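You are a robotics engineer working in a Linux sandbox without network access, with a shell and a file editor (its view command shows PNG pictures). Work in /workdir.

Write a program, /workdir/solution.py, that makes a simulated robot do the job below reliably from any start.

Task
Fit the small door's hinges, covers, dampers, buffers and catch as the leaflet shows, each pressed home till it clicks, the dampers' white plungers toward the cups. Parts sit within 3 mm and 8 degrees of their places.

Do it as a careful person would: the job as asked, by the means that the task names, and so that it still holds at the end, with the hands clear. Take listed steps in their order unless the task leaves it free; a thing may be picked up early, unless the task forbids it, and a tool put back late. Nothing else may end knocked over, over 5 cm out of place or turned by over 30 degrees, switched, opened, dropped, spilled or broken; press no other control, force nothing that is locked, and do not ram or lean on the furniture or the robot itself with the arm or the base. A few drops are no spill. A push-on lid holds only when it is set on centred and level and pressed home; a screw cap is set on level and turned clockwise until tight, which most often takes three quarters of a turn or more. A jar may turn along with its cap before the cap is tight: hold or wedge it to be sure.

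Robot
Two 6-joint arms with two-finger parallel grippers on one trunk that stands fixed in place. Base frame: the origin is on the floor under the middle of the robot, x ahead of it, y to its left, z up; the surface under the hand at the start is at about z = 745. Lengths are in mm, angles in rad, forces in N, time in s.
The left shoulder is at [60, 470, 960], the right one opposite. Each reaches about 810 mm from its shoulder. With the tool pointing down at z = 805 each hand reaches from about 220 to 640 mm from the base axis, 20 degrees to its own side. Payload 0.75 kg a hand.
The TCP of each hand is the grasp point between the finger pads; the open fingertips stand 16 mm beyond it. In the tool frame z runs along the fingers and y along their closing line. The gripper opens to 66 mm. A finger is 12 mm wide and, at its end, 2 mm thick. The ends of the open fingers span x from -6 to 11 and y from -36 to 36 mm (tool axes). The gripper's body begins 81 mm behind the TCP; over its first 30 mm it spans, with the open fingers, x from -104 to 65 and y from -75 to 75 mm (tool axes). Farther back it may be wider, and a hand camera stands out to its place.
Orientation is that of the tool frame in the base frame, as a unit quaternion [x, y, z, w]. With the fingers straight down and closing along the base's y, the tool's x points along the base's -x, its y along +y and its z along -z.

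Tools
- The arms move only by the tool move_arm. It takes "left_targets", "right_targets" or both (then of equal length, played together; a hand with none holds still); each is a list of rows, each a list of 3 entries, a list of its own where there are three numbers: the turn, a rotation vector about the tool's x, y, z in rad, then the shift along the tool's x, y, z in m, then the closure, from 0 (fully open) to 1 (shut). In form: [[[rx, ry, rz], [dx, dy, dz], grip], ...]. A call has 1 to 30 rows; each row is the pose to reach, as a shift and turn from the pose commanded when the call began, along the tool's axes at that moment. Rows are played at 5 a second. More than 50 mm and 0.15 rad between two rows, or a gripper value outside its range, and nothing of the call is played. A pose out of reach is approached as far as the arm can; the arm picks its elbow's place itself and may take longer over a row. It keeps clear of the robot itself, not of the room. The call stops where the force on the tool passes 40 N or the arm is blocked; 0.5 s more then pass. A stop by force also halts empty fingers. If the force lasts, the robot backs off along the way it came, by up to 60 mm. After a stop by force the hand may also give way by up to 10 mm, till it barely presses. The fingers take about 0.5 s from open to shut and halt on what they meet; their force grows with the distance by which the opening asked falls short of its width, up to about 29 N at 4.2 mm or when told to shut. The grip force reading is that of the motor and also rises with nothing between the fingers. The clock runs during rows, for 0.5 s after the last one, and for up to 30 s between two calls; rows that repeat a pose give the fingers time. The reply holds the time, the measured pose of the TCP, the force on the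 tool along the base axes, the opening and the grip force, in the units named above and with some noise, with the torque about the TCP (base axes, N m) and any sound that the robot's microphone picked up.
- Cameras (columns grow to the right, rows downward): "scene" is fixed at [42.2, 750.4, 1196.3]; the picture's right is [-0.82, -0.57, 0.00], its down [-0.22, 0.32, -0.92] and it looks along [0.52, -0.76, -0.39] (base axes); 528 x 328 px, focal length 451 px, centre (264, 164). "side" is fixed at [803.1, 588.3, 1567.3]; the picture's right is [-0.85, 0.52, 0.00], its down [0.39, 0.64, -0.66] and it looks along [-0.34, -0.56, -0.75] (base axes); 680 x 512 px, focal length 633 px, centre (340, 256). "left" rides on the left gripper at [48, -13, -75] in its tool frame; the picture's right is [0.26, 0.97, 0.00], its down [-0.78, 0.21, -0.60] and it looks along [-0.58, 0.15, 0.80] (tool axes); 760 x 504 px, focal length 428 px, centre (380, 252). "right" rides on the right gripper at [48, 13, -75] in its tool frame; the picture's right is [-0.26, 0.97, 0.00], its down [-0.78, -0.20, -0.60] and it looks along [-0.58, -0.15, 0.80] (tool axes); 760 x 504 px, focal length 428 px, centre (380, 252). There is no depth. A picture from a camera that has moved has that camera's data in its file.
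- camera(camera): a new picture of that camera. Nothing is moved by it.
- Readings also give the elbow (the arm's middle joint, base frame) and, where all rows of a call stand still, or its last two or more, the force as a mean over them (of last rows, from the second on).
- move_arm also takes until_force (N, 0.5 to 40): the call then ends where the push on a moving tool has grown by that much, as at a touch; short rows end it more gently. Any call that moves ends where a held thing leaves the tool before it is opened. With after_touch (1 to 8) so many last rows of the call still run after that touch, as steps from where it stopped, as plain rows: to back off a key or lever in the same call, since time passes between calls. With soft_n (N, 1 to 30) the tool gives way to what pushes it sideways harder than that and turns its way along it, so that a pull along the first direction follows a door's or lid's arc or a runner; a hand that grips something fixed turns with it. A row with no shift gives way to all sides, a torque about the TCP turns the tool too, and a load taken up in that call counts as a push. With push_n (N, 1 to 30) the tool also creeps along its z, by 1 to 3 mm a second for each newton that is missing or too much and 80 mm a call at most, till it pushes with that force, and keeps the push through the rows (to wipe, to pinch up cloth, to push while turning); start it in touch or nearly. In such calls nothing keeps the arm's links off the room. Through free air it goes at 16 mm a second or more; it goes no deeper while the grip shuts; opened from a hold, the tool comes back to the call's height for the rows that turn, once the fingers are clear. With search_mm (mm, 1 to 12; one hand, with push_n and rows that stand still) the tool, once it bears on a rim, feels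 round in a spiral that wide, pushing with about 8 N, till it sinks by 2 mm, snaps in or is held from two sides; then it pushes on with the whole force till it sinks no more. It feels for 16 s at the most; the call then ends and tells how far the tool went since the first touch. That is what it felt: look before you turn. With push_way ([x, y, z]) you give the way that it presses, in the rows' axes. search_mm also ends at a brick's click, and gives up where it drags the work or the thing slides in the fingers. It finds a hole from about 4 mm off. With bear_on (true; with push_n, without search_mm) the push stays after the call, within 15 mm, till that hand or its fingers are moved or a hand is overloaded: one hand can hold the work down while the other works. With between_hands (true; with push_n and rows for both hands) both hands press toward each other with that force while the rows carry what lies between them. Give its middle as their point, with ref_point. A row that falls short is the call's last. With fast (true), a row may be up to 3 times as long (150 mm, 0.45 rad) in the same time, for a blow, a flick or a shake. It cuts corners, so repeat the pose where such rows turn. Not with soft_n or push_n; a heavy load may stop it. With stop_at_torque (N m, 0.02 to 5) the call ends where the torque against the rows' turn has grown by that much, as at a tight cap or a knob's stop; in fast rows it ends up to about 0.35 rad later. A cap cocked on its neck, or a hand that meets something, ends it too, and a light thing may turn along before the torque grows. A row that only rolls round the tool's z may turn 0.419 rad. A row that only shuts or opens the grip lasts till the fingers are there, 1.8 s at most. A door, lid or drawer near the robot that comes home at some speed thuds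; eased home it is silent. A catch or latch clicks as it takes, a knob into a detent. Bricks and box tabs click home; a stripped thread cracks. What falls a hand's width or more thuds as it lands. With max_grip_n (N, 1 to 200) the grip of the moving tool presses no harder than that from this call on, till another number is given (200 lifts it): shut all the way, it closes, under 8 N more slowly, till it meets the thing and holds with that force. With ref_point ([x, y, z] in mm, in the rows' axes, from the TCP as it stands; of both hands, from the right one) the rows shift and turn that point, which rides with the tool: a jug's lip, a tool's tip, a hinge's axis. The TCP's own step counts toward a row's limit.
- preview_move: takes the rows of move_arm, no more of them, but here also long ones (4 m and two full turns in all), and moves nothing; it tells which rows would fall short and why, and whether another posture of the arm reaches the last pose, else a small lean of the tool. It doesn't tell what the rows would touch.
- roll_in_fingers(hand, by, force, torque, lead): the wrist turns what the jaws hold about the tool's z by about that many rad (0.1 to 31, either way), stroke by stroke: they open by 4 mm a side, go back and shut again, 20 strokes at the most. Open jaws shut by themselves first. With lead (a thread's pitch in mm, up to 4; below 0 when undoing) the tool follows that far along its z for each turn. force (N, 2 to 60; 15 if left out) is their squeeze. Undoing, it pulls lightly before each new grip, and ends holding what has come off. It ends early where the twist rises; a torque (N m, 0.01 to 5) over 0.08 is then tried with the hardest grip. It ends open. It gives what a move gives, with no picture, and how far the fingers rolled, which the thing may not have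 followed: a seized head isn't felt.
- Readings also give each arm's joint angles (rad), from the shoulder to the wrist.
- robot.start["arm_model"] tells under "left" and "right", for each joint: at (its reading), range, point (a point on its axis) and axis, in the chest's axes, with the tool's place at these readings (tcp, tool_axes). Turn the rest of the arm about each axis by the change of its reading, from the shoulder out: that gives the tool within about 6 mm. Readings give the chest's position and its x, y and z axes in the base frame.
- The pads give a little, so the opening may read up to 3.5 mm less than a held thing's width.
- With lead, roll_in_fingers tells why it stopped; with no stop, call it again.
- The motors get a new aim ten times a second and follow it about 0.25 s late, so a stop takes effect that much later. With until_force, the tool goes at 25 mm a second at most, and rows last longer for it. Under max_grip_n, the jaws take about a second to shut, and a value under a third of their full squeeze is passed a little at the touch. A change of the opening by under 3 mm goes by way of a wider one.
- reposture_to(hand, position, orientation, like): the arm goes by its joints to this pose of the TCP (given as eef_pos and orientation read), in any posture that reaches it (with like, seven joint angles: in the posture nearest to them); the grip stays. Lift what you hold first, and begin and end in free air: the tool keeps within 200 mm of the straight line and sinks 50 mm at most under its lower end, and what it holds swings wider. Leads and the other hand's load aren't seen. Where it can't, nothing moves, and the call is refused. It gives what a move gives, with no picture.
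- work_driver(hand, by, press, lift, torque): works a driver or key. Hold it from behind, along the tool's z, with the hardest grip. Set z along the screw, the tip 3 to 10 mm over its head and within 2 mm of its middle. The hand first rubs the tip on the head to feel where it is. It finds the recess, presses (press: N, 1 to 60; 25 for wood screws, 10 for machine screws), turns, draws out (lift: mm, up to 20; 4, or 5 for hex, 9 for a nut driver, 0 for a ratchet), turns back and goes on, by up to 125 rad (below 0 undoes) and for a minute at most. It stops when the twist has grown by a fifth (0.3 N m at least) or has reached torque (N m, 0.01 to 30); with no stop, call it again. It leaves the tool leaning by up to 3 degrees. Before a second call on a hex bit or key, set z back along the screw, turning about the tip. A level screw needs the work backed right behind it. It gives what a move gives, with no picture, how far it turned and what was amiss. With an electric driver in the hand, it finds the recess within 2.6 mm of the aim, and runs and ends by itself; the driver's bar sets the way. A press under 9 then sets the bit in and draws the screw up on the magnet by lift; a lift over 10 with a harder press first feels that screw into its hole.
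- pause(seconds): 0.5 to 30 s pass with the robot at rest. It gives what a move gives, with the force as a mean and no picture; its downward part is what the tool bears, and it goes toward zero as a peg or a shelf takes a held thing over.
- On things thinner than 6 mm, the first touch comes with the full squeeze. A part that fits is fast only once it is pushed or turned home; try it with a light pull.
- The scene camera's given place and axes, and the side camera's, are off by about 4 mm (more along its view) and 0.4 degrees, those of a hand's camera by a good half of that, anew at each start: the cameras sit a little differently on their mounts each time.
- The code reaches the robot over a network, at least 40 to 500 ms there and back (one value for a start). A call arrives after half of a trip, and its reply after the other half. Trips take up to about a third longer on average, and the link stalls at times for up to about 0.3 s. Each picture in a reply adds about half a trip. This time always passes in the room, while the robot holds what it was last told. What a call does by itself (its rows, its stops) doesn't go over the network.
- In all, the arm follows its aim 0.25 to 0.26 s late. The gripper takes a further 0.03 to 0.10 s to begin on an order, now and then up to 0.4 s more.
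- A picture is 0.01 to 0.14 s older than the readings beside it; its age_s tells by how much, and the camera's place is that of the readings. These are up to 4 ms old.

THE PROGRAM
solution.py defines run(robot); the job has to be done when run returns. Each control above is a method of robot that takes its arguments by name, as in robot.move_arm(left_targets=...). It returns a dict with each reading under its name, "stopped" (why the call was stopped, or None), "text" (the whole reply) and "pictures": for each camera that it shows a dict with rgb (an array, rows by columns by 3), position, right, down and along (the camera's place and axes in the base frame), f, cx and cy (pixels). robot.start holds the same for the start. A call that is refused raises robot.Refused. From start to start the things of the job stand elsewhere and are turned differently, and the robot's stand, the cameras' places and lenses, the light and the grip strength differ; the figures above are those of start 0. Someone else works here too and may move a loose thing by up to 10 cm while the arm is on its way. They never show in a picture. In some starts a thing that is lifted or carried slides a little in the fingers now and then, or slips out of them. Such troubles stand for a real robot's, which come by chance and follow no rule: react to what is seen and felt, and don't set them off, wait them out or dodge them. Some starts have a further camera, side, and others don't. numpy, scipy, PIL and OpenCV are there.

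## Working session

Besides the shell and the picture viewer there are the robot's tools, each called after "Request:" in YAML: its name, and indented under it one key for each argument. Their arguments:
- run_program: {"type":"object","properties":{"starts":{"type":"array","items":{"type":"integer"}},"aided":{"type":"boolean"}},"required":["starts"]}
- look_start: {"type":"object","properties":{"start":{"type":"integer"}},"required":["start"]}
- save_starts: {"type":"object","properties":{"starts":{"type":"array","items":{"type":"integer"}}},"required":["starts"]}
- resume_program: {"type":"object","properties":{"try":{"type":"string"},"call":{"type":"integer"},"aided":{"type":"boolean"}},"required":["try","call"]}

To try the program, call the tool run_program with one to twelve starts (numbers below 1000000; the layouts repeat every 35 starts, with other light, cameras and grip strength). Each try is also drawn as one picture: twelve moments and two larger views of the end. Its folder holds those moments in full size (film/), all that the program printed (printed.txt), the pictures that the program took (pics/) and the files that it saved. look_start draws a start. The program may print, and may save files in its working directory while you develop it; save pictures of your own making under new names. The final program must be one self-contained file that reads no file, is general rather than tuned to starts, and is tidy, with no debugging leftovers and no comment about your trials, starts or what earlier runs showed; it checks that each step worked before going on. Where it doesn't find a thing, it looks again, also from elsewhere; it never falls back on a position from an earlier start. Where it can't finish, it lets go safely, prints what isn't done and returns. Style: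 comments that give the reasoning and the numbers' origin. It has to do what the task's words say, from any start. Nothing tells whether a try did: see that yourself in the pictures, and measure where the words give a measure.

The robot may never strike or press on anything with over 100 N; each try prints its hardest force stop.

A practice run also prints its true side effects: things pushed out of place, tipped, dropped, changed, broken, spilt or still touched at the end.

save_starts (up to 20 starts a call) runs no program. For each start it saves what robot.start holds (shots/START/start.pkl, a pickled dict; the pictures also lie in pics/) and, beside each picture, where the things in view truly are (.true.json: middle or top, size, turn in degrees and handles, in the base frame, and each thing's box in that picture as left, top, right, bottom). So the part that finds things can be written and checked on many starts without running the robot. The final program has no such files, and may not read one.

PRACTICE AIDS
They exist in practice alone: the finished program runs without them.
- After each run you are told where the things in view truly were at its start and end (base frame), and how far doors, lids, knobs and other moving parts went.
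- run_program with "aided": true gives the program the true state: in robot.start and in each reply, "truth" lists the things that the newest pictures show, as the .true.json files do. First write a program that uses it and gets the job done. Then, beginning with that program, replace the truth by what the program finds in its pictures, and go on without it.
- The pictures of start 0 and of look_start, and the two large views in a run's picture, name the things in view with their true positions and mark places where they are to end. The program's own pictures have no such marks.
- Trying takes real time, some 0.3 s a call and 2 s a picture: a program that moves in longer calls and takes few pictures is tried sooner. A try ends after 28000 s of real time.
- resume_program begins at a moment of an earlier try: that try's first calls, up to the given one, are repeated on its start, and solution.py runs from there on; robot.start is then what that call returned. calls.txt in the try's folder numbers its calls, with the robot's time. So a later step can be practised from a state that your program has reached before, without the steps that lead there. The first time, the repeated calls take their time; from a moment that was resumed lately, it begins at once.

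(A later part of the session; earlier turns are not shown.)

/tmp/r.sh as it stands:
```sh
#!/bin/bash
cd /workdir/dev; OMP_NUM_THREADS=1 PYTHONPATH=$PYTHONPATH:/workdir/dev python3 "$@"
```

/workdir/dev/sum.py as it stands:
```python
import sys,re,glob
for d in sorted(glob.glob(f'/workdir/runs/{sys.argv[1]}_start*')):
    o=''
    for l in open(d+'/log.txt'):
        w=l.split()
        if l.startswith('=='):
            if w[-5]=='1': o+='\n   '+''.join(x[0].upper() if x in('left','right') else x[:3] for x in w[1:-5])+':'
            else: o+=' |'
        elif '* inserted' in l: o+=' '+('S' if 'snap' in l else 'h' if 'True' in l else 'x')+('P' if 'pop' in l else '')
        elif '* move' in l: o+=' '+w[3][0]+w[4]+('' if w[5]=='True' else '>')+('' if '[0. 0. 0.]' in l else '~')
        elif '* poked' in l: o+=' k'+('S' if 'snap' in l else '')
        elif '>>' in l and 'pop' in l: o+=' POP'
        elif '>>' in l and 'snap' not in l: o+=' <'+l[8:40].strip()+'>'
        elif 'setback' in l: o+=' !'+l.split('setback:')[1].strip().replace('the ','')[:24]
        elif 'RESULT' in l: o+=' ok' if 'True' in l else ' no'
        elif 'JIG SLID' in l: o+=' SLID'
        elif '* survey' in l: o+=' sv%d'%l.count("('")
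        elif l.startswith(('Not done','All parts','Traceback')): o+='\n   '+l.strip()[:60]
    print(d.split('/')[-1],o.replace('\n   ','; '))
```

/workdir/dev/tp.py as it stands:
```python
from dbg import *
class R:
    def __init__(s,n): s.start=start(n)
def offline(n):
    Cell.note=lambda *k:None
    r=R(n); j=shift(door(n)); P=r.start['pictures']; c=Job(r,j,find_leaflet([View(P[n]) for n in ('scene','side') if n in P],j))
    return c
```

Request:
run_program:
  starts: [47,70,71,72,73,75,76,77,79,80,81,83]

```text
start 47: the program ran to its end; ended at 1338 s after 838 calls; force stops 0; side effects: none; picture: runs/023_start47/film.png
truly, at the start (base frame, mm): press-in hinge middle [365.0, 31.0, 759.0], turned 5.0 degrees; press-in hinge middle [363.0, -79.0, 759.0], turned 179.0 degrees; cup cover middle [570.0, 225.0, 768.0], turned -90.0 degrees; cup cover middle [570.0, -265.0, 768.0], turned -90.0 degrees; hinge damper middle [550.0, 374.0, 755.0], turned -135.0 degrees; hinge damper middle [692.0, -325.0, 755.0], turned 75.0 degrees; door buffer middle [385.0, 358.0, 754.0], turned -173.0 degrees; door buffer middle [454.0, -443.0, 754.0], turned -157.0 degrees; magnet catch middle [506.0, -361.0, 766.0], turned 161.0 degrees; door jig board middle [520.0, -20.0, 763.0], turned -90.0 degrees; small cabinet door middle [553.0, -20.0, 766.0], turned -90.0 degrees
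truly, at the end (base frame, mm): press-in hinge middle [451.0, -130.0, 785.0], turned -90.0 degrees; press-in hinge middle [450.0, 90.0, 785.0], turned -90.0 degrees; cup cover middle [493.0, 90.0, 780.0], turned -91.0 degrees; cup cover middle [494.0, -130.0, 780.0], turned -89.0 degrees; hinge damper middle [442.0, -130.0, 805.0], turned -90.0 degrees; hinge damper middle [441.0, 90.0, 805.0], turned -90.0 degrees; door buffer middle [626.0, 136.0, 777.0], turned -80.0 degrees; door buffer middle [627.0, -174.0, 777.0], turned 138.0 degrees; magnet catch middle [626.0, -19.0, 776.0], turned 120.0 degrees

start 70: the program ran to its end; ended at 891 s after 604 calls; force stops 0; side effects: none; picture: runs/023_start70/film.png
truly, at the start (base frame, mm): press-in hinge middle [576.0, 314.0, 759.0], turned -77.0 degrees; press-in hinge middle [444.0, -304.0, 770.0], turned -179.0 degrees; cup cover middle [620.0, 175.0, 768.0], turned -90.0 degrees; cup cover middle [620.0, -315.0, 768.0], turned -90.0 degrees; hinge damper middle [431.0, 267.0, 767.0], turned 117.0 degrees; hinge damper middle [777.0, -327.0, 755.0], turned -155.0 degrees; door buffer middle [463.0, 213.0, 766.0], turned -119.0 degrees; door buffer middle [689.0, -393.0, 766.0], turned 123.0 degrees; magnet catch middle [539.0, -366.0, 766.0], turned -172.0 degrees; door jig board middle [570.0, -70.0, 763.0], turned -90.0 degrees; small cabinet door middle [603.0, -70.0, 766.0], turned -90.0 degrees
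truly, at the end (base frame, mm): press-in hinge middle [501.0, 40.0, 785.0], turned -90.0 degrees; press-in hinge middle [501.0, -180.0, 785.0], turned -90.0 degrees; cup cover middle [544.0, 40.0, 780.0], turned -90.0 degrees; cup cover middle [543.0, -180.0, 780.0], turned -90.0 degrees; hinge damper middle [492.0, 40.0, 805.0], turned -90.0 degrees; hinge damper middle [818.0, -296.0, 755.0], turned 74.0 degrees; door buffer middle [463.0, 213.0, 766.0], turned -119.0 degrees; door buffer middle [689.0, -393.0, 766.0], turned 123.0 degrees; magnet catch middle [539.0, -366.0, 766.0], turned -171.0 degrees

start 71: the program ran to its end; ended at 917 s after 693 calls; force stops 0; side effects: none; picture: runs/023_start71/film.png
truly, at the start (base frame, mm): press-in hinge middle [572.0, 416.0, 759.0], turned -163.0 degrees; press-in hinge middle [378.0, -253.0, 767.0], turned -161.0 degrees; cup cover middle [570.0, 225.0, 768.0], turned -90.0 degrees; cup cover middle [570.0, -265.0, 768.0], turned -90.0 degrees; hinge damper middle [369.0, 28.0, 767.0], turned -87.0 degrees; hinge damper middle [627.0, -295.0, 770.0], turned -33.0 degrees; door buffer middle [498.0, 327.0, 766.0], turned 148.0 degrees; door buffer middle [640.0, -353.0, 766.0], turned 151.0 degrees; magnet catch middle [444.0, -395.0, 754.0], turned 14.0 degrees; door jig board middle [520.0, -20.0, 763.0], turned -90.0 degrees; small cabinet door middle [553.0, -20.0, 766.0], turned -90.0 degrees
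truly, at the end (base frame, mm): press-in hinge middle [451.0, 90.0, 785.0], turned -90.0 degrees; press-in hinge middle [451.0, -129.0, 785.0], turned -90.0 degrees; cup cover middle [493.0, 90.0, 780.0], turned -90.0 degrees; cup cover middle [493.0, -130.0, 780.0], turned -90.0 degrees; hinge damper middle [441.0, 90.0, 805.0], turned -90.0 degrees; hinge damper middle [441.0, -129.0, 805.0], turned -90.0 degrees; door buffer middle [626.0, 135.0, 777.0], turned 73.0 degrees; door buffer middle [626.0, -175.0, 777.0], turned 124.0 degrees; magnet catch middle [626.0, -20.0, 776.0], turned 154.0 degrees

start 72: the program ran to its end; ended at 1305 s after 883 calls; force stops 0; side effects: none; picture: runs/023_start72/film.png
truly, at the start (base frame, mm): press-in hinge middle [348.0, 126.0, 763.0], turned -70.0 degrees; press-in hinge middle [361.0, -25.0, 759.0], turned -178.0 degrees; cup cover middle [570.0, 175.0, 768.0], turned -90.0 degrees; cup cover middle [570.0, -315.0, 768.0], turned -90.0 degrees; hinge damper middle [389.0, 216.0, 767.0], turned -46.0 degrees; hinge damper middle [512.0, -470.0, 755.0], turned -51.0 degrees; door buffer middle [533.0, 156.0, 764.0], turned 88.0 degrees; door buffer middle [427.0, -461.0, 754.0], turned 125.0 degrees; magnet catch middle [367.0, -289.0, 754.0], turned 105.0 degrees; door jig board middle [520.0, -70.0, 763.0], turned -90.0 degrees; small cabinet door middle [553.0, -70.0, 766.0], turned -90.0 degrees
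truly, at the end (base frame, mm): press-in hinge middle [450.0, -180.0, 785.0], turned -90.0 degrees; press-in hinge middle [450.0, 40.0, 785.0], turned -90.0 degrees; cup cover middle [492.0, 40.0, 780.0], turned -90.0 degrees; cup cover middle [493.0, -180.0, 780.0], turned -90.0 degrees; hinge damper middle [440.0, 40.0, 805.0], turned -90.0 degrees; hinge damper middle [441.0, -180.0, 805.0], turned -90.0 degrees; door buffer middle [626.0, -225.0, 777.0], turned 76.0 degrees; door buffer middle [625.0, 85.0, 777.0], turned 39.0 degrees; magnet catch middle [626.0, -70.0, 776.0], turned -24.0 degrees

start 73: the program ran to its end; ended at 1303 s after 842 calls; force stops 0; side effects: none; picture: runs/023_start73/film.png
truly, at the start (base frame, mm): press-in hinge middle [378.0, 165.0, 767.0], turned -121.0 degrees; press-in hinge middle [395.0, -113.0, 770.0], turned 40.0 degrees; cup cover middle [570.0, 225.0, 768.0], turned -90.0 degrees; cup cover middle [570.0, -265.0, 768.0], turned -90.0 degrees; hinge damper middle [508.0, 226.0, 772.0], turned -173.0 degrees; hinge damper middle [390.0, -361.0, 767.0], turned -116.0 degrees; door buffer middle [351.0, 304.0, 754.0], turned -141.0 degrees; door buffer middle [429.0, -198.0, 766.0], turned -110.0 degrees; magnet catch middle [406.0, -413.0, 754.0], turned -155.0 degrees; door jig board middle [520.0, -20.0, 763.0], turned -90.0 degrees; small cabinet door middle [553.0, -20.0, 766.0], turned -90.0 degrees
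truly, at the end (base frame, mm): press-in hinge middle [451.0, 90.0, 785.0], turned -90.0 degrees; press-in hinge middle [451.0, -130.0, 785.0], turned -90.0 degrees; cup cover middle [494.0, 90.0, 780.0], turned -90.0 degrees; cup cover middle [494.0, -130.0, 780.0], turned -90.0 degrees; hinge damper middle [442.0, 90.0, 805.0], turned -90.0 degrees; hinge damper middle [442.0, -130.0, 805.0], turned -90.0 degrees; door buffer middle [627.0, -175.0, 777.0], turned 89.0 degrees; door buffer middle [627.0, 135.0, 777.0], turned -44.0 degrees; magnet catch middle [627.0, -20.0, 776.0], turned -39.0 degrees

start 75: the program ran to its end; ended at 1898 s after 1110 calls; force stops 0; side effects: none; picture: runs/023_start75/film.png
truly, at the start (base frame, mm): press-in hinge middle [603.0, 230.0, 770.0], turned 74.0 degrees; press-in hinge middle [363.0, -155.0, 763.0], turned -158.0 degrees; cup cover middle [570.0, 125.0, 768.0], turned -90.0 degrees; cup cover middle [570.0, -365.0, 768.0], turned -90.0 degrees; hinge damper middle [548.0, 268.0, 755.0], turned 21.0 degrees; hinge damper middle [677.0, -428.0, 755.0], turned 7.0 degrees; door buffer middle [396.0, -81.0, 766.0], turned 160.0 degrees; door buffer middle [597.0, -350.0, 764.0], turned -89.0 degrees; magnet catch middle [385.0, -305.0, 766.0], turned 99.0 degrees; door jig board middle [520.0, -120.0, 763.0], turned -90.0 degrees; small cabinet door middle [553.0, -120.0, 766.0], turned -90.0 degrees
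truly, at the end (base frame, mm): press-in hinge middle [451.0, -10.0, 785.0], turned -90.0 degrees; press-in hinge middle [451.0, -230.0, 785.0], turned -90.0 degrees; cup cover middle [494.0, -230.0, 780.0], turned -90.0 degrees; cup cover middle [494.0, -10.0, 780.0], turned -90.0 degrees; hinge damper middle [442.0, -230.0, 805.0], turned -90.0 degrees; hinge damper middle [442.0, -10.0, 805.0], turned -90.0 degrees; door buffer middle [627.0, 35.0, 777.0], turned 136.0 degrees; door buffer middle [627.0, -275.0, 777.0], turned -141.0 degrees; magnet catch middle [627.0, -120.0, 776.0], turned -167.0 degrees

start 76: the program ran to its end; ended at 1491 s after 876 calls; force stops 0; side effects: none; picture: runs/023_start76/film.png
truly, at the start (base frame, mm): press-in hinge middle [408.0, 4.0, 770.0], turned 174.0 degrees; press-in hinge middle [694.0, -407.0, 761.0], turned 135.0 degrees; cup cover middle [570.0, 175.0, 768.0], turned -90.0 degrees; cup cover middle [570.0, -315.0, 768.0], turned -90.0 degrees; hinge damper middle [365.0, 178.0, 757.0], turned 176.0 degrees; hinge damper middle [505.0, -455.0, 756.0], turned 158.0 degrees; door buffer middle [387.0, 133.0, 766.0], turned 80.0 degrees; door buffer middle [443.0, -319.0, 766.0], turned -5.0 degrees; magnet catch middle [425.0, -263.0, 766.0], turned -177.0 degrees; door jig board middle [520.0, -70.0, 763.0], turned -90.0 degrees; small cabinet door middle [553.0, -70.0, 766.0], turned -90.0 degrees
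truly, at the end (base frame, mm): press-in hinge middle [449.0, 40.0, 785.0], turned -90.0 degrees; press-in hinge middle [449.0, -180.0, 785.0], turned -91.0 degrees; cup cover middle [492.0, 40.0, 780.0], turned -90.0 degrees; cup cover middle [492.0, -180.0, 780.0], turned -90.0 degrees; hinge damper middle [440.0, -179.0, 805.0], turned -90.0 degrees; hinge damper middle [440.0, 40.0, 805.0], turned -90.0 degrees; door buffer middle [625.0, 85.0, 777.0], turned 164.0 degrees; door buffer middle [625.0, -225.0, 777.0], turned -164.0 degrees; magnet catch middle [625.0, -70.0, 776.0], turned -88.0 degrees

start 77: the program ran to its end; ended at 1280 s after 864 calls; force stops 0; side effects: none; picture: runs/023_start77/film.png
truly, at the start (base frame, mm): press-in hinge middle [363.0, -96.0, 759.0], turned 2.0 degrees; press-in hinge middle [378.0, -253.0, 767.0], turned -39.0 degrees; cup cover middle [570.0, 225.0, 768.0], turned -90.0 degrees; cup cover middle [570.0, -265.0, 768.0], turned -90.0 degrees; hinge damper middle [384.0, 35.0, 767.0], turned 84.0 degrees; hinge damper middle [440.0, -431.0, 755.0], turned 141.0 degrees; door buffer middle [514.0, 359.0, 754.0], turned 150.0 degrees; door buffer middle [527.0, -444.0, 754.0], turned 65.0 degrees; magnet catch middle [562.0, -359.0, 766.0], turned 14.0 degrees; door jig board middle [520.0, -20.0, 763.0], turned -90.0 degrees; small cabinet door middle [553.0, -20.0, 766.0], turned -90.0 degrees
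truly, at the end (base frame, mm): press-in hinge middle [451.0, 90.0, 785.0], turned -90.0 degrees; press-in hinge middle [451.0, -130.0, 785.0], turned -90.0 degrees; cup cover middle [494.0, 90.0, 780.0], turned -90.0 degrees; cup cover middle [494.0, -130.0, 780.0], turned -89.0 degrees; hinge damper middle [442.0, 90.0, 805.0], turned -90.0 degrees; hinge damper middle [442.0, -130.0, 805.0], turned -90.0 degrees; door buffer middle [627.0, 136.0, 777.0], turned 73.0 degrees; door buffer middle [627.0, -174.0, 777.0], turned 144.0 degrees; magnet catch middle [627.0, -19.0, 776.0], turned 22.0 degrees

start 79: the program ran to its end; ended at 1715 s after 946 calls; force stops 0; side effects: none; picture: runs/023_start79/film.png
truly, at the start (base frame, mm): press-in hinge middle [346.0, 252.0, 763.0], turned -110.0 degrees; press-in hinge middle [413.0, -266.0, 779.0], turned 125.0 degrees; cup cover middle [570.0, 225.0, 768.0], turned -90.0 degrees; cup cover middle [570.0, -265.0, 768.0], turned -90.0 degrees; hinge damper middle [493.0, 389.0, 755.0], turned -29.0 degrees; hinge damper middle [403.0, -98.0, 767.0], turned 35.0 degrees; door buffer middle [561.0, 373.0, 754.0], turned 108.0 degrees; door buffer middle [555.0, -438.0, 754.0], turned -167.0 degrees; magnet catch middle [635.0, -412.0, 754.0], turned 138.0 degrees; door jig board middle [520.0, -20.0, 763.0], turned -90.0 degrees; small cabinet door middle [553.0, -20.0, 766.0], turned -90.0 degrees
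truly, at the end (base frame, mm): press-in hinge middle [450.0, 90.0, 785.0], turned -89.0 degrees; press-in hinge middle [450.0, -130.0, 785.0], turned -89.0 degrees; cup cover middle [493.0, 91.0, 780.0], turned -90.0 degrees; cup cover middle [493.0, -129.0, 780.0], turned -90.0 degrees; hinge damper middle [441.0, 90.0, 805.0], turned -91.0 degrees; hinge damper middle [441.0, -130.0, 805.0], turned -90.0 degrees; door buffer middle [626.0, 135.0, 777.0], turned -12.0 degrees; door buffer middle [626.0, -175.0, 777.0], turned -100.0 degrees; magnet catch middle [626.0, -20.0, 776.0], turned -53.0 degrees

start 80: the program ran to its end; ended at 1420 s after 1032 calls; force stops 0; side effects: none; picture: runs/023_start80/film.png
truly, at the start (base frame, mm): press-in hinge middle [382.0, 210.0, 762.0], turned 41.0 degrees; press-in hinge middle [601.0, -391.0, 762.0], turned -110.0 degrees; cup cover middle [570.0, 225.0, 768.0], turned -90.0 degrees; cup cover middle [570.0, -265.0, 768.0], turned -90.0 degrees; hinge damper middle [391.0, 21.0, 767.0], turned 165.0 degrees; hinge damper middle [352.0, -148.0, 757.0], turned 175.0 degrees; door buffer middle [690.0, 255.0, 754.0], turned 39.0 degrees; door buffer middle [526.0, -416.0, 754.0], turned -42.0 degrees; magnet catch middle [423.0, -325.0, 766.0], turned -5.0 degrees; door jig board middle [520.0, -20.0, 763.0], turned -90.0 degrees; small cabinet door middle [553.0, -20.0, 766.0], turned -90.0 degrees
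truly, at the end (base frame, mm): press-in hinge middle [450.0, 90.0, 785.0], turned -90.0 degrees; press-in hinge middle [451.0, -129.0, 785.0], turned -90.0 degrees; cup cover middle [493.0, 91.0, 780.0], turned -90.0 degrees; cup cover middle [494.0, -129.0, 780.0], turned -90.0 degrees; hinge damper middle [441.0, 90.0, 805.0], turned -90.0 degrees; hinge damper middle [442.0, -129.0, 805.0], turned -90.0 degrees; door buffer middle [627.0, -174.0, 777.0], turned 82.0 degrees; door buffer middle [626.0, 136.0, 777.0], turned 75.0 degrees; magnet catch middle [626.0, -19.0, 776.0], turned -63.0 degrees

start 81: the program ran to its end; ended at 971 s after 719 calls; force stops 0; side effects: none; picture: runs/023_start81/film.png
truly, at the start (base frame, mm): press-in hinge middle [489.0, 281.0, 765.0], turned -4.0 degrees; press-in hinge middle [517.0, -474.0, 759.0], turned -70.0 degrees; cup cover middle [570.0, 175.0, 768.0], turned -90.0 degrees; cup cover middle [570.0, -315.0, 768.0], turned -90.0 degrees; hinge damper middle [399.0, 53.0, 767.0], turned -176.0 degrees; hinge damper middle [390.0, -444.0, 760.0], turned -117.0 degrees; door buffer middle [615.0, 267.0, 766.0], turned 167.0 degrees; door buffer middle [417.0, -91.0, 766.0], turned 48.0 degrees; magnet catch middle [464.0, -380.0, 767.0], turned 160.0 degrees; door jig board middle [520.0, -70.0, 763.0], turned -90.0 degrees; small cabinet door middle [553.0, -70.0, 766.0], turned -90.0 degrees
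truly, at the end (base frame, mm): press-in hinge middle [450.0, 41.0, 785.0], turned -90.0 degrees; press-in hinge middle [450.0, -179.0, 785.0], turned -90.0 degrees; cup cover middle [493.0, 41.0, 780.0], turned -90.0 degrees; cup cover middle [492.0, -179.0, 780.0], turned -90.0 degrees; hinge damper middle [441.0, 41.0, 805.0], turned -90.0 degrees; hinge damper middle [440.0, -180.0, 805.0], turned -90.0 degrees; door buffer middle [626.0, 85.0, 777.0], turned -151.0 degrees; door buffer middle [625.0, -225.0, 777.0], turned -35.0 degrees; magnet catch middle [626.0, -70.0, 776.0], turned 115.0 degrees

start 83: the program ran to its end; ended at 995 s after 771 calls; force stops 0; side effects: none; picture: runs/023_start83/film.png
truly, at the start (base frame, mm): press-in hinge middle [430.0, 326.0, 762.0], turned 0.0 degrees; press-in hinge middle [384.0, -167.0, 767.0], turned -89.0 degrees; cup cover middle [570.0, 175.0, 768.0], turned -90.0 degrees; cup cover middle [570.0, -315.0, 768.0], turned -90.0 degrees; hinge damper middle [629.0, 206.0, 767.0], turned -112.0 degrees; hinge damper middle [566.0, -483.0, 755.0], turned -85.0 degrees; door buffer middle [583.0, 323.0, 754.0], turned -180.0 degrees; door buffer middle [413.0, -407.0, 766.0], turned -94.0 degrees; magnet catch middle [454.0, -470.0, 754.0], turned 133.0 degrees; door jig board middle [520.0, -70.0, 763.0], turned -90.0 degrees; small cabinet door middle [553.0, -70.0, 766.0], turned -90.0 degrees
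truly, at the end (base frame, mm): press-in hinge middle [450.0, 40.0, 785.0], turned -91.0 degrees; press-in hinge middle [450.0, -180.0, 785.0], turned -91.0 degrees; cup cover middle [493.0, 40.0, 780.0], turned -90.0 degrees; cup cover middle [492.0, -180.0, 780.0], turned -90.0 degrees; hinge damper middle [441.0, 40.0, 805.0], turned -90.0 degrees; hinge damper middle [440.0, -180.0, 805.0], turned -90.0 degrees; door buffer middle [626.0, 84.0, 777.0], turned -133.0 degrees; door buffer middle [625.0, -226.0, 777.0], turned 10.0 degrees; magnet catch middle [626.0, -71.0, 776.0], turned -15.0 degrees
```

```bash
cd /workdir; python3 dev/sum.py 023; grep -v "low \|prs \|look " runs/023_start70/log.txt | sed -n '/right damper 1/,$p' | head -40 | cut -c1-260
```

```text
023_start47 ; Lhin: sv9 l1.0 S ok; Rhin: r0.6 S ok; Lcov: l0.8 S ok; Rcov: r0.8 h S ok; Ldam: r8.4> | l0.4 S ok; Rdam: l22.3> | l9.6> | r0.4 S ok; Lbuf: l2.0 h no | kS ok; Rbuf: r1.5 h no | kS ok; cat: r4.7 h no | kS ok; All parts are home. |
023_start70 ; Lhin: sv9 l2.3 x S ok; Rhin: r2.4 S ok; Lcov: l4.6 S ok; Rcov: r1.0 h no | kS ok; Ldam: l0.9 S ok; Rdam: r19.3>~ !fingers missed damper | r21.4>~ <stopped in row 5 (right hand): t> !stopped in row 5 (right  | sv9 !no way to take damper | !no way to take damper | !no way to take damper | !no way to take damper | !no way to take damper | !no way to take damper | !no way to take damper | !no way to take damper | !no way to take damper | !no way to take damper | !no way to take damper | !no way to take damper | !no way to take damper | !no way to take damper | !no way to take damper | !no way to take damper | !no way to take damper | !no way to take damper | !no way to take damper | !no way to take damper | !no way to take damper | !no way to take damper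; Not done: the right damper, the left buffer, the right buffe |
023_start71 ; Lhin: sv9 l0.7 S ok; Rhin: r0.7 S ok; Lcov: l0.9 S ok; Rcov: r0.7 S ok; Ldam: l7.2> | l0.2 S ok; Rdam: r0.6 S ok; Lbuf: l2.2 S ok; Rbuf: r1.8 S POP no | kS ok; cat: r4.0 h no | kS ok; All parts are home. |
023_start72 ; Lhin: sv9 l1.3 S ok; Rhin: l7.2> | r0.4 S ok; Lcov: l1.4 S ok; Rcov: r0.6 S ok; Ldam: l0.4 S ok; Rdam: r0.1 S ok; Lbuf: r10.4> | l2.8 h no | kS ok; Rbuf: l17.2> | r10.0> | r3.8 h no | kS ok; cat: r3.6 x S ok; All parts are home. |
023_start73 ; Lhin: sv9 l2.1 S ok; Rhin: r0.4 S ok; Lcov: l1.1 S ok; Rcov: r0.7 S POP no | kS ok | k ok; Ldam: l0.3 S ok; Rdam: r0.2 S ok; Lbuf: r9.9> <heard: thud', 'stopped in row 15> !stopped in row 15 (right | sv9 l2.1 S POP no | kS ok; Rbuf: l21.7> | r10.4> | r3.9 S ok; cat: r4.7 S POP no | kS ok; All parts are home. |
023_start75 ; Lhin: sv9 l8.3> | r1.8 S ok; Rhin: r10.2~ !hinge does not sit squar | r0.4 S ok; Lcov: r1.5 S ok; Rcov: l8.3> | r1.3 S ok; Ldam: r9.6> | r0.7 <stopped in row 4 (right hand): t> !stopped in row 4 (right  | sv9 r1.0 S ok; Rdam: l74.0> | !damper is not where it w | sv9 l7.3> | r1.2 S ok; Lbuf: l4.3 h no | kS ok; Rbuf: r10.4> | r3.8 x h no | kS ok; cat: r2.1 h ok; All parts are home. |
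023_start76 ; Lhin: sv9 l1.3 S ok; Rhin: r11.7> | r0.3 S ok; Lcov: l1.5 S ok; Rcov: r0.5 S ok; Ldam: r1.7 S ok; Rdam: l19.1> | l6.9> | r0.2 S ok; Lbuf: l2.9 S ok; Rbuf: r1.1 S POP no | kS ok; cat: r3.2 S ok; All parts are home. |
023_start77 ; Lhin: sv9 r7.1> | l0.9 !hinge has moved | l0.9 x x S ok; Rhin: r1.3 S ok; Lcov: l1.1 S ok; Rcov: r0.8 S ok; Ldam: l0.5 S ok; Rdam: r0.1 S ok; Lbuf: l2.1 S POP no | kS ok; Rbuf: r1.6 S ok; cat: r4.9 x x x !catch has slid too far i | r6.7 h <right hand out of reach, approac> !arm fell short | kS ok; All parts are home. |
023_start79 ; Lhin: sv9 l1.6 S ok; Rhin: r6.7> | r0.2 <stopped in row 15 (right hand):> !stopped in row 15 (right | sv9 r0.5 S ok; Lcov: l0.8 S ok; Rcov: r0.9 S ok; Ldam: l0.2 S POP no | k ok | k ok | kS ok; Rdam: r0.8 S ok; Lbuf: l2.1 x h no | kS ok; Rbuf: r1.7 S ok; cat: r15.6> | r4.0 h no | kS ok; All parts are home. |
023_start80 ; Lhin: sv9 l0.4 <stopped in row 6 (left hand): th> !stopped in row 6 (left h | sv9 l3.9 S ok; Rhin: r0.4 S ok; Lcov: l0.8 S ok; Rcov: r0.7 S POP no | kS ok | k ok; Ldam: l0.4 S ok; Rdam: r18.9> | r10.8> | r0.2 S ok; Lbuf: r9.8> | l2.0 h no | kS ok; Rbuf: l22.8> | r10.2> | r4.0 h no | kS ok; cat: r4.9 S ok; All parts are home. |
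023_start81 ; Lhin: sv9 l6.6> | l0.6 S ok; Rhin: r0.4 S ok; Lcov: l1.2 S ok; Rcov: r0.6 S ok; Ldam: l0.4 S ok; Rdam: r2.7 S ok; Lbuf: l2.7 h no | kS ok; Rbuf: r1.1 h no | kS ok; cat: r3.4 S ok; All parts are home. |
023_start83 ; Lhin: sv9 l0.8 S ok; Rhin: r0.6 S ok; Lcov: l1.4 S ok; Rcov: r0.6 S ok; Ldam: l1.0 S ok; Rdam: r0.2 S ok; Lbuf: l2.8 x x x h <left hand out of reach, approach> !arm fell short | kS ok; Rbuf: r1.2 S ok; cat: r14.7> | r4.7 S ok; All parts are home. |
== right damper 1 calls 318 cpu 34
 * room [-0.34  0.6 ]
 * slid? 102.81169218551132 0.6910313346983799 (np.float64(113.40662707081431), np.float64(0.7562296360223103)) [ 1.65 -0.61  0.11] deg [ 0.  -0.   0.1]
 * slid? 0.4264066579089146 0.4264066579089146 (np.float64(1.226289078275543), np.float64(0.8175260521836952)) [0.55 0.   0.  ] deg [ 0. -0.  0.]
 * slid? 33.67667015707711 0.7165248969590875 (np.float64(35.101525432121484), np.float64(0.7468409666408826)) [ 0.2  -0.19 -0.02] deg [ 0.   0.  -0.1]
 * located damper 0.86 [71. 82. 87.] [0.3 0.6] [ 170.87 -251.93  -22.75] deg [  0.3   0.  -64.9]
 * move damper right 19.3 False 466 skew [15.  0.  0.] leans 42.0 40.0
 * slid? 0.0 0.0 (np.float64(0.0), np.float64(0.0)) [-0.  0. -0.] deg [0. 0. 0.]
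 * closed 41.4 52.0
setback: the fingers missed the damper
== right damper 2 calls 343 cpu 37
 * room [-0.34  0.6 ]
 * slid? 0.0 0.0 (np.float64(0.0), np.float64(0.0)) [-0.  0.  0.] deg [0. 0. 0.]
 * located damper 0.85 [87. 89. 71.] [5.8 2.3] [ 174.62 -256.68  -22.85] deg [  0.3  -0.  -67.3]
 * move damper right 21.4 False 471 skew [  0.   0. -22.] leans 45.0 45.0
 * slid? 0.0 0.0 (np.float64(0.0), np.float64(0.0)) [-0.  0. -0.] deg [0. 0. 0.]
 * closed 52.9 52.0
   >> ['stopped in row 5 (right hand): the held thing left the tool; the commanded pose is now the measured one']
setback: stopped in row 5 (right hand): the held thing left the tool; the commanded pose is now the measured one
== right damper 3 calls 369 cpu 40
 * in free_hands the part slipped out
 * survey [('damper', [-112.0, 110.0, 29.0]), ('hinge', [-102.0, 110.0, 8.0]), ('hinge', [-103.0, -110.0, 7.0]), ('cover', [-60.0, -110.0, 4.0]), ('cover', [-60.0, 110.0, 4.0]), ('catch', [-64.0, -296.0, -10.0]), ('buffer', [86.0, -323.0, -10.0]), ('buffer', [
 * room [-0.34  0.6 ]
 * slid? 2.3452946662017062 0.36081456403103174 (np.float64(2.407318202717993), np.float64(0.37035664657199896)) [0.25 0.   0.  ] deg [-0. -0. -0.]
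 * slid? 0.0 0.0 (np.float64(0.0), np.float64(0.0)) [-0.  0.  0.] deg [0. 0. 0.]
 * slid? 32.941151755503924 0.598968620019727 (np.float64(35.72705508272018), np.float64(0.6487818830783956)) [ 1.2  -0.01 -0.01] deg [ 0.  -0.  -0.3]
 * located damper 0.7 [97. 73. 95.] [0.5 2.3] [ 209.8  -223.97  -19.28] deg [-177.2   24.4   -3.3]
setback: no way to take the damper
== right damper 4 calls 394 cpu 45
 * room [-0.34  0.6 ]
 * slid? 39.01444807329689 0.6045256099681235 (np.float64(40.64507353660029), np.float64(0.6332186409004235)) [ 0.44 -1.01 -0.01] deg [-0. -0.  0.]
 * slid? 0.0 0.0 (np.float64(0.0), np.float64(0.0)) [-0.  0. -0.] deg [0. 0. 0.]
 * slid? 0.3153620525316726 0.09010344358047788 (np.float64(5.0189957342752445), np.float64(0.9125446789591354)) [ 1.55  0.   -0.  ] deg [0. 0. 0.]
 * located damper 0.7 [ 93.  71. 102.] [0.6 0.3] [ 209.54 -224.17  -18.77] deg [-177.4   24.3   -3.2]
setback: no way to take the damper
== right damper 5 calls 397 cpu 47
 * room [-0.34  0.6 ]
 * slid? 1.1899660896774726 0.26443690881721615 (np.float64(1.4884720739621795), np.float64(0.33077157199159546)) [-0.18 -0.    0.  ] deg [-0. -0. -0.]
 * slid? 0.0 0.0 (np.float64(0.0), np.float64(0.0)) [-0.  0.  0.] deg [0. 0. 0.]
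 * slid? 41.41483323491134 0.663473052749522 (np.float64(42.27017592131657), np.float64(0.6759119605937736)) [ 0.68 -0.42  0.01] deg [ 0.  -0.  -0.1]
```

```bash
cd /workdir; grep "located damper" runs/022_start35/log.txt | tail -3; sed -n '/right damper 1/,/right damper 3/p' runs/023_start70/log.txt | grep -v "slid?" | cut -c1-170 | awk '/low/{c++; if(c%3)next} {print}'; cat > /tmp/t2.py <<'E'
from tp import *
c=offline(0); a=c.arms[1]; print(a.links,a.shoulder,a.limits,a.stops)
E
/tmp/r.sh /tmp/t2.py
```

```text
 * located damper 0.85 [83. 89. 94.] [0.5 0.2] [ 226.34 -241.38  -23.38] deg [  0.5  -0.1 -66.3]
 * located damper 0.84 [92. 89. 85.] [0.4 0.3] [ 226.63 -241.31  -23.05] deg [  0.8  -0.2 -66.3]
 * located damper 0.84 [83. 87. 90.] [0.1 0.2] [ 226.66 -241.34  -23.17] deg [  0.7  -0.3 -66.3]
== right damper 1 calls 318 cpu 34
 * room [-0.34  0.6 ]
  look 60 right damper 1 right 102 0.69 res [-0.02  0.05 -0.  ] [ 0.11  0.03 -0.03]
  look 61 right damper 1 right 0 0.43 res [0. 0. 0.] [0. 0. 0.]
  look 62 right damper 1 right 33 0.72 res [ 0.02 -0.   -0.01] [-0.08 -0.13 -0.18]
 * located damper 0.86 [71. 82. 87.] [0.3 0.6] [ 170.87 -251.93  -22.75] deg [  0.3   0.  -64.9]
 * move damper right 19.3 False 466 skew [15.  0.  0.] leans 42.0 40.0
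  look 63 right damper 1 right 0 0.0 res [0. 0. 0.] [0. 0. 0.]
 * last look [71. 82. 86. 94.] [ 79.  94. 105. 101.] [ 0.15  0.07 -0.12] deg [ 0.1 -0.  -0.1]
     low 28.8 [0.92 1.48] [ 0.1 -0.1 -0.2] F [-4.6 -1.3  1.7] u [-3 22  4 -3 -3  2]
     low 12.9 [1.09 0.35] [0.1 0.  0.2] F [-4.7 -0.7  0.6] u [ 1 22  6  3 -3 -2]
     low 5.5 [2.39 0.48] [-0.2  0.3  0.3] F [-0.4 -0.8  0.5] u [-2 22  6 -3 -3  2]
     low -1.1 [-0.77 -0.92] [ 0.4 -0.5  0.1] F [-3.5 -0.4  1.7] u [ 3 21 -6 -3  3  2]
     low -1.9 [-0.88 -1.1 ] [ 0.2 -0.5  0.8] F [-4.6 -1.9  1.4] u [ 3 19 -6 -3  1  2]
 * closed 41.4 52.0
setback: the fingers missed the damper
== right damper 2 calls 343 cpu 37
 * room [-0.34  0.6 ]
  look 64 right damper 2 right 56 0.86 res [ 0.02 -0.02  0.01] [-0.09 -0.14 -0.12]
  look 65 right damper 2 right 0 0.0 res [0. 0. 0.] [0. 0. 0.]
  look 66 right damper 2 right 166 0.75 res [ 0.01  0.08 -0.02] [ 0.21  0.02 -0.03]
 * located damper 0.85 [87. 89. 71.] [5.8 2.3] [ 174.62 -256.68  -22.85] deg [  0.3  -0.  -67.3]
 * move damper right 21.4 False 471 skew [  0.   0. -22.] leans 45.0 45.0
  look 67 right damper 2 right 0 0.0 res [0. 0. 0.] [0. 0. 0.]
 * last look [87. 89. 70. 72.] [110. 100.  78.  75.] [ 0.02  0.02 -0.07] deg [ 0.2  0.  -0. ]
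     low 38.2 [-0.16 -1.01] [ 0.4 -0.3 -0.3] F [-7.  -0.9  1.2] u [ 3 22  2  3 -3 -2]
     low 25.7 [1.94 0.86] [-0.3  0.1  0. ] F [-6.  -0.2  0.8] u [-2 22 -6  3 -3 -2]
     low 5.8 [-0.82  0.39] [ 0.3 -0.4 -0.6] F [-4.   0.2  1.3] u [-2 22 -6  3 -3 -2]
     low 4.8 [ 3.13 -0.73] [ 0.2  0.3 -0. ] F [ 0.4 -0.1  1.2] u [-2 21  6 -3  3  2]
     low -0.3 [ 1.1 -1. ] [-0.  -0.2  0.2] F [-6.  -2.4  9.2] u [  2  23  -1   2   8 -10]
 * closed 52.9 52.0
   >> ['stopped in row 5 (right hand): the held thing left the tool; the commanded pose is now the measured one']
setback: stopped in row 5 (right hand): the held thing left the tool; the commanded pose is now the measured one
== right damper 3 calls 369 cpu 40
== right damper 10 calls 412 cpu 59
 * room [-0.34  0.6 ]
  look 103 right damper 10 right 45 0.67 res [-0.04  0.04  0.01] [ 0.26  0.23 -0.21]
  look 104 right damper 10 right 0 0.0 res [0. 0. 0.] [0. 0. 0.]
  look 105 right damper 10 right 1 0.21 res [0. 0. 0.] [0. 0. 0.]
 * located damper 0.7 [ 93.  71. 100.] [0.4 0.3] [ 209.43 -224.23  -18.9 ] deg [-177.5   24.4   -3.2]
setback: no way to take the damper
== right damper 11 calls 415 cpu 61
 * room [-0.34  0.6 ]
  look 106 right damper 11 right 1 0.27 res [0. 0. 0.] [0. 0. 0.]
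  look 107 right damper 11 right 0 0.0 res [0. 0. 0.] [0. 0. 0.]
  look 108 right damper 11 right 34 0.62 res [-0.01  0.01 -0.  ] [ 0.05  0.01 -0.02]
 * located damper 0.71 [102.  69.  95.] [0.4 0.1] [ 209.66 -224.19  -19.26] deg [-177.4   24.4   -3.1]
setback: no way to take the damper
== right damper 12 calls 418 cpu 64
 * room [-0.34  0.6 ]
  look 109 right damper 12 right 34 0.62 res [-0.01  0.01 -0.  ] [ 0.02  0.01 -0.02]
  look 110 right damper 12 right 0 0.0 res [0. 0. 0.] [0. 0. 0.]
  look 111 right damper 12 right 1 0.36 res [0. 0. 0.] [0. 0. 0.]
 * located damper 0.71 [94. 75. 98.] [0.1 0.2] [ 209.58 -224.16  -19.15] deg [-177.3   24.3   -3.3]
setback: no way to take the damper
== right damper 13 calls 421 cpu 66
 * room [-0.34  0.6 ]
  look 112 right damper 13 right 1 0.34 res [0. 0. 0.] [0. 0. 0.]
  look 113 right damper 13 right 0 0.0 res [0. 0. 0.] [0. 0. 0.]
  look 114 right damper 13 right 37 0.64 res [-0.02  0.02  0.  ] [ 0.11  0.09 -0.1 ]
 * located damper 0.69 [99. 71. 95.] [0.1 0.2] [ 209.6  -224.15  -19.21] deg [-177.2   24.5   -3.2]
setback: no way to take the damper
== right damper 14 calls 424 cpu 68
 * room [-0.34  0.6 ]
  look 115 right damper 14 right 44 0.68 res [-0.02  0.01  0.01] [ 0.04  0.1  -0.04]
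  look 116 right damper 14 right 0 0.0 res [0. 0. 0.] [0. 0. 0.]
  look 117 right damper 14 right 1 0.26 res [0. 0. 0.] [0. 0. 0.]
 * located damper 0.69 [92. 72. 97.] [0.2 0.3] [ 209.51 -224.22  -19.03] deg [-177.5   24.4   -3.1]
setback: no way to take the damper
== right damper 15 calls 427 cpu 71
 * room [-0.34  0.6 ]
  look 118 right damper 15 right 2 0.34 res [0. 0. 0.] [0. 0. 0.]
  look 119 right damper 15 right 0 0.0 res [0. 0. 0.] [0. 0. 0.]
  look 120 right damper 15 right 44 0.71 res [-0.03  0.03  0.  ] [ 0.18  0.15 -0.14]
 * located damper 0.72 [103.  74.  98.] [0.5 0.3] [ 209.7  -223.97  -19.36] deg [-177.2   24.4   -3.1]
setback: no way to take the damper
== right damper 16 calls 430 cpu 73
 * room [-0.34  0.6 ]
  look 121 right damper 16 right 36 0.64 res [-0.02  0.03 -0.  ] [ 0.16  0.04 -0.1 ]
  look 122 right damper 16 right 0 0.0 res [0. 0. 0.] [0. 0. 0.]
  look 123 right damper 16 right 1 0.27 res [0. 0. 0.] [0. 0. 0.]
 * located damper 0.7 [ 90.  68. 103.] [0.4 0.4] [ 209.56 -224.16  -19.05] deg [-177.6   24.2   -3.2]
setback: no way to take the damper
== right damper 17 calls 433 cpu 75
 * room [-0.34  0.6 ]
  look 124 right damper 17 right 1 0.23 res [0. 0. 0.] [0. 0. 0.]
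  look 125 right damper 17 right 0 0.0 res [0. 0. 0.] [0. 0. 0.]
  look 126 right damper 17 right 37 0.62 res [-0.05  0.03  0.01] [ 0.13  0.26 -0.16]
 * located damper 0.71 [102.  72.  96.] [0. 0.] [ 209.52 -224.18  -19.04] deg [-177.6   24.3   -3.2]
setback: no way to take the damper
== right damper 18 calls 436 cpu 77
 * room [-0.34  0.6 ]
  look 127 right damper 18 right 44 0.69 res [-0.03  0.03  0.  ] [ 0.16  0.12 -0.13]
  look 128 right damper 18 right 0 0.0 res [0. 0. 0.] [0. 0. 0.]
  look 129 right damper 18 right 1 0.28 res [0. 0. 0.] [0. 0. 0.]
 * located damper 0.71 [ 96.  71. 102.] [0.1 0.4] [ 209.52 -224.13  -18.91] deg [-177.3   24.3   -3. ]
setback: no way to take the damper
== right damper 19 calls 439 cpu 80
 * room [-0.34  0.6 ]
  look 130 right damper 19 right 0 0.2 res [0. 0. 0.] [0. 0. 0.]
  look 131 right damper 19 right 0 0.0 res [0. 0. 0.] [0. 0. 0.]
  look 132 right damper 19 right 33 0.62 res [-0.03  0.04 -0.01] [ 0.17  0.08 -0.12]
 * located damper 0.7 [97. 72. 96.] [0.2 0.2] [ 209.52 -224.21  -19.11] deg [-177.3   24.4   -3.3]
setback: no way to take the damper
== right damper 20 calls 442 cpu 82
 * room [-0.34  0.6 ]
  look 133 right damper 20 right 43 0.68 res [-0.02  0.01  0.01] [ 0.03  0.1  -0.04]
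  look 134 right damper 20 right 0 0.0 res [0. 0. 0.] [0. 0. 0.]
  look 135 right damper 20 right 1 0.25 res [0. 0. 0.] [0. 0. 0.]
 * located damper 0.72 [ 97.  73. 104.] [0.1 0.3] [ 209.56 -224.16  -19.13] deg [-177.    24.3   -3.1]
setback: no way to take the damper
== right damper 21 calls 445 cpu 84
 * room [-0.34  0.6 ]
  look 136 right damper 21 right 1 0.23 res [0. 0. 0.] [0. 0. 0.]
  look 137 right damper 21 right 0 0.0 res [0. 0. 0.] [0. 0. 0.]
  look 138 right damper 21 right 34 0.63 res [-0.02  0.03 -0.  ] [ 0.16  0.08 -0.11]
 * located damper 0.7 [100.  70.  93.] [0.1 0.2] [ 209.66 -224.2   -19.12] deg [-177.2   24.2   -3.3]
setback: no way to take the damper
== right damper 22 calls 448 cpu 87
 * room [-0.34  0.6 ]
  look 139 right damper 22 right 44 0.68 res [-0.03  0.03  0.  ] [ 0.11  0.12 -0.09]
  look 140 right damper 22 right 0 0.0 res [0. 0. 0.] [0. 0. 0.]
  look 141 right damper 22 right 1 0.3 res [0. 0. 0.] [0. 0. 0.]
 * located damper 0.71 [ 98.  72. 100.] [0.2 0.2] [ 209.52 -224.09  -19.08] deg [-176.9   24.2   -3.2]
setback: no way to take the damper
== right damper 23 calls 451 cpu 89
 * room [-0.34  0.6 ]
  look 142 right damper 23 right 0 0.21 res [0. 0. 0.] [0. 0. 0.]
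  look 143 right damper 23 right 0 0.0 res [0. 0. 0.] [0. 0. 0.]
  look 144 right damper 23 right 40 0.67 res [-0.01  0.01  0.01] [ 0.04  0.09 -0.04]
 * located damper 0.71 [101.  73.  96.] [0.2 0.3] [ 209.56 -224.25  -19.2 ] deg [-177.2   24.3   -3.1]
setback: no way to take the damper
== right damper 24 calls 454 cpu 92
 * room [-0.34  0.6 ]
  look 145 right damper 24 right 37 0.62 res [-0.01  0.03 -0.01] [ 0.17 -0.01 -0.09]
  look 146 right damper 24 right 0 0.0 res [0. 0. 0.] [0. 0. 0.]
  look 147 right damper 24 right 1 0.29 res [0. 0. 0.] [0. 0. 0.]
 * located damper 0.7 [ 96.  71. 100.] [0.2 0.1] [ 209.53 -224.1   -19.11] deg [-177.3   24.2   -3.1]
setback: no way to take the damper
Not done: the right damper, the left buffer, the right buffer, the catch.
== end calls 458 cpu 95
[305.85 299.94 199.72] [  60.  -470.1  960.1] [[-2.99  2.99]
 [-1.56  1.42]
 [ 0.33  2.85]
 [-2.99  2.99]
 [ 0.22  2.14]
 [-2.99  2.99]] [[-3.05  3.05]
 [-1.62  1.42]
 [-0.16  2.91]
 [-3.05  3.05]
 [-1.83  2.2 ]
 [-3.05  3.05]]
```

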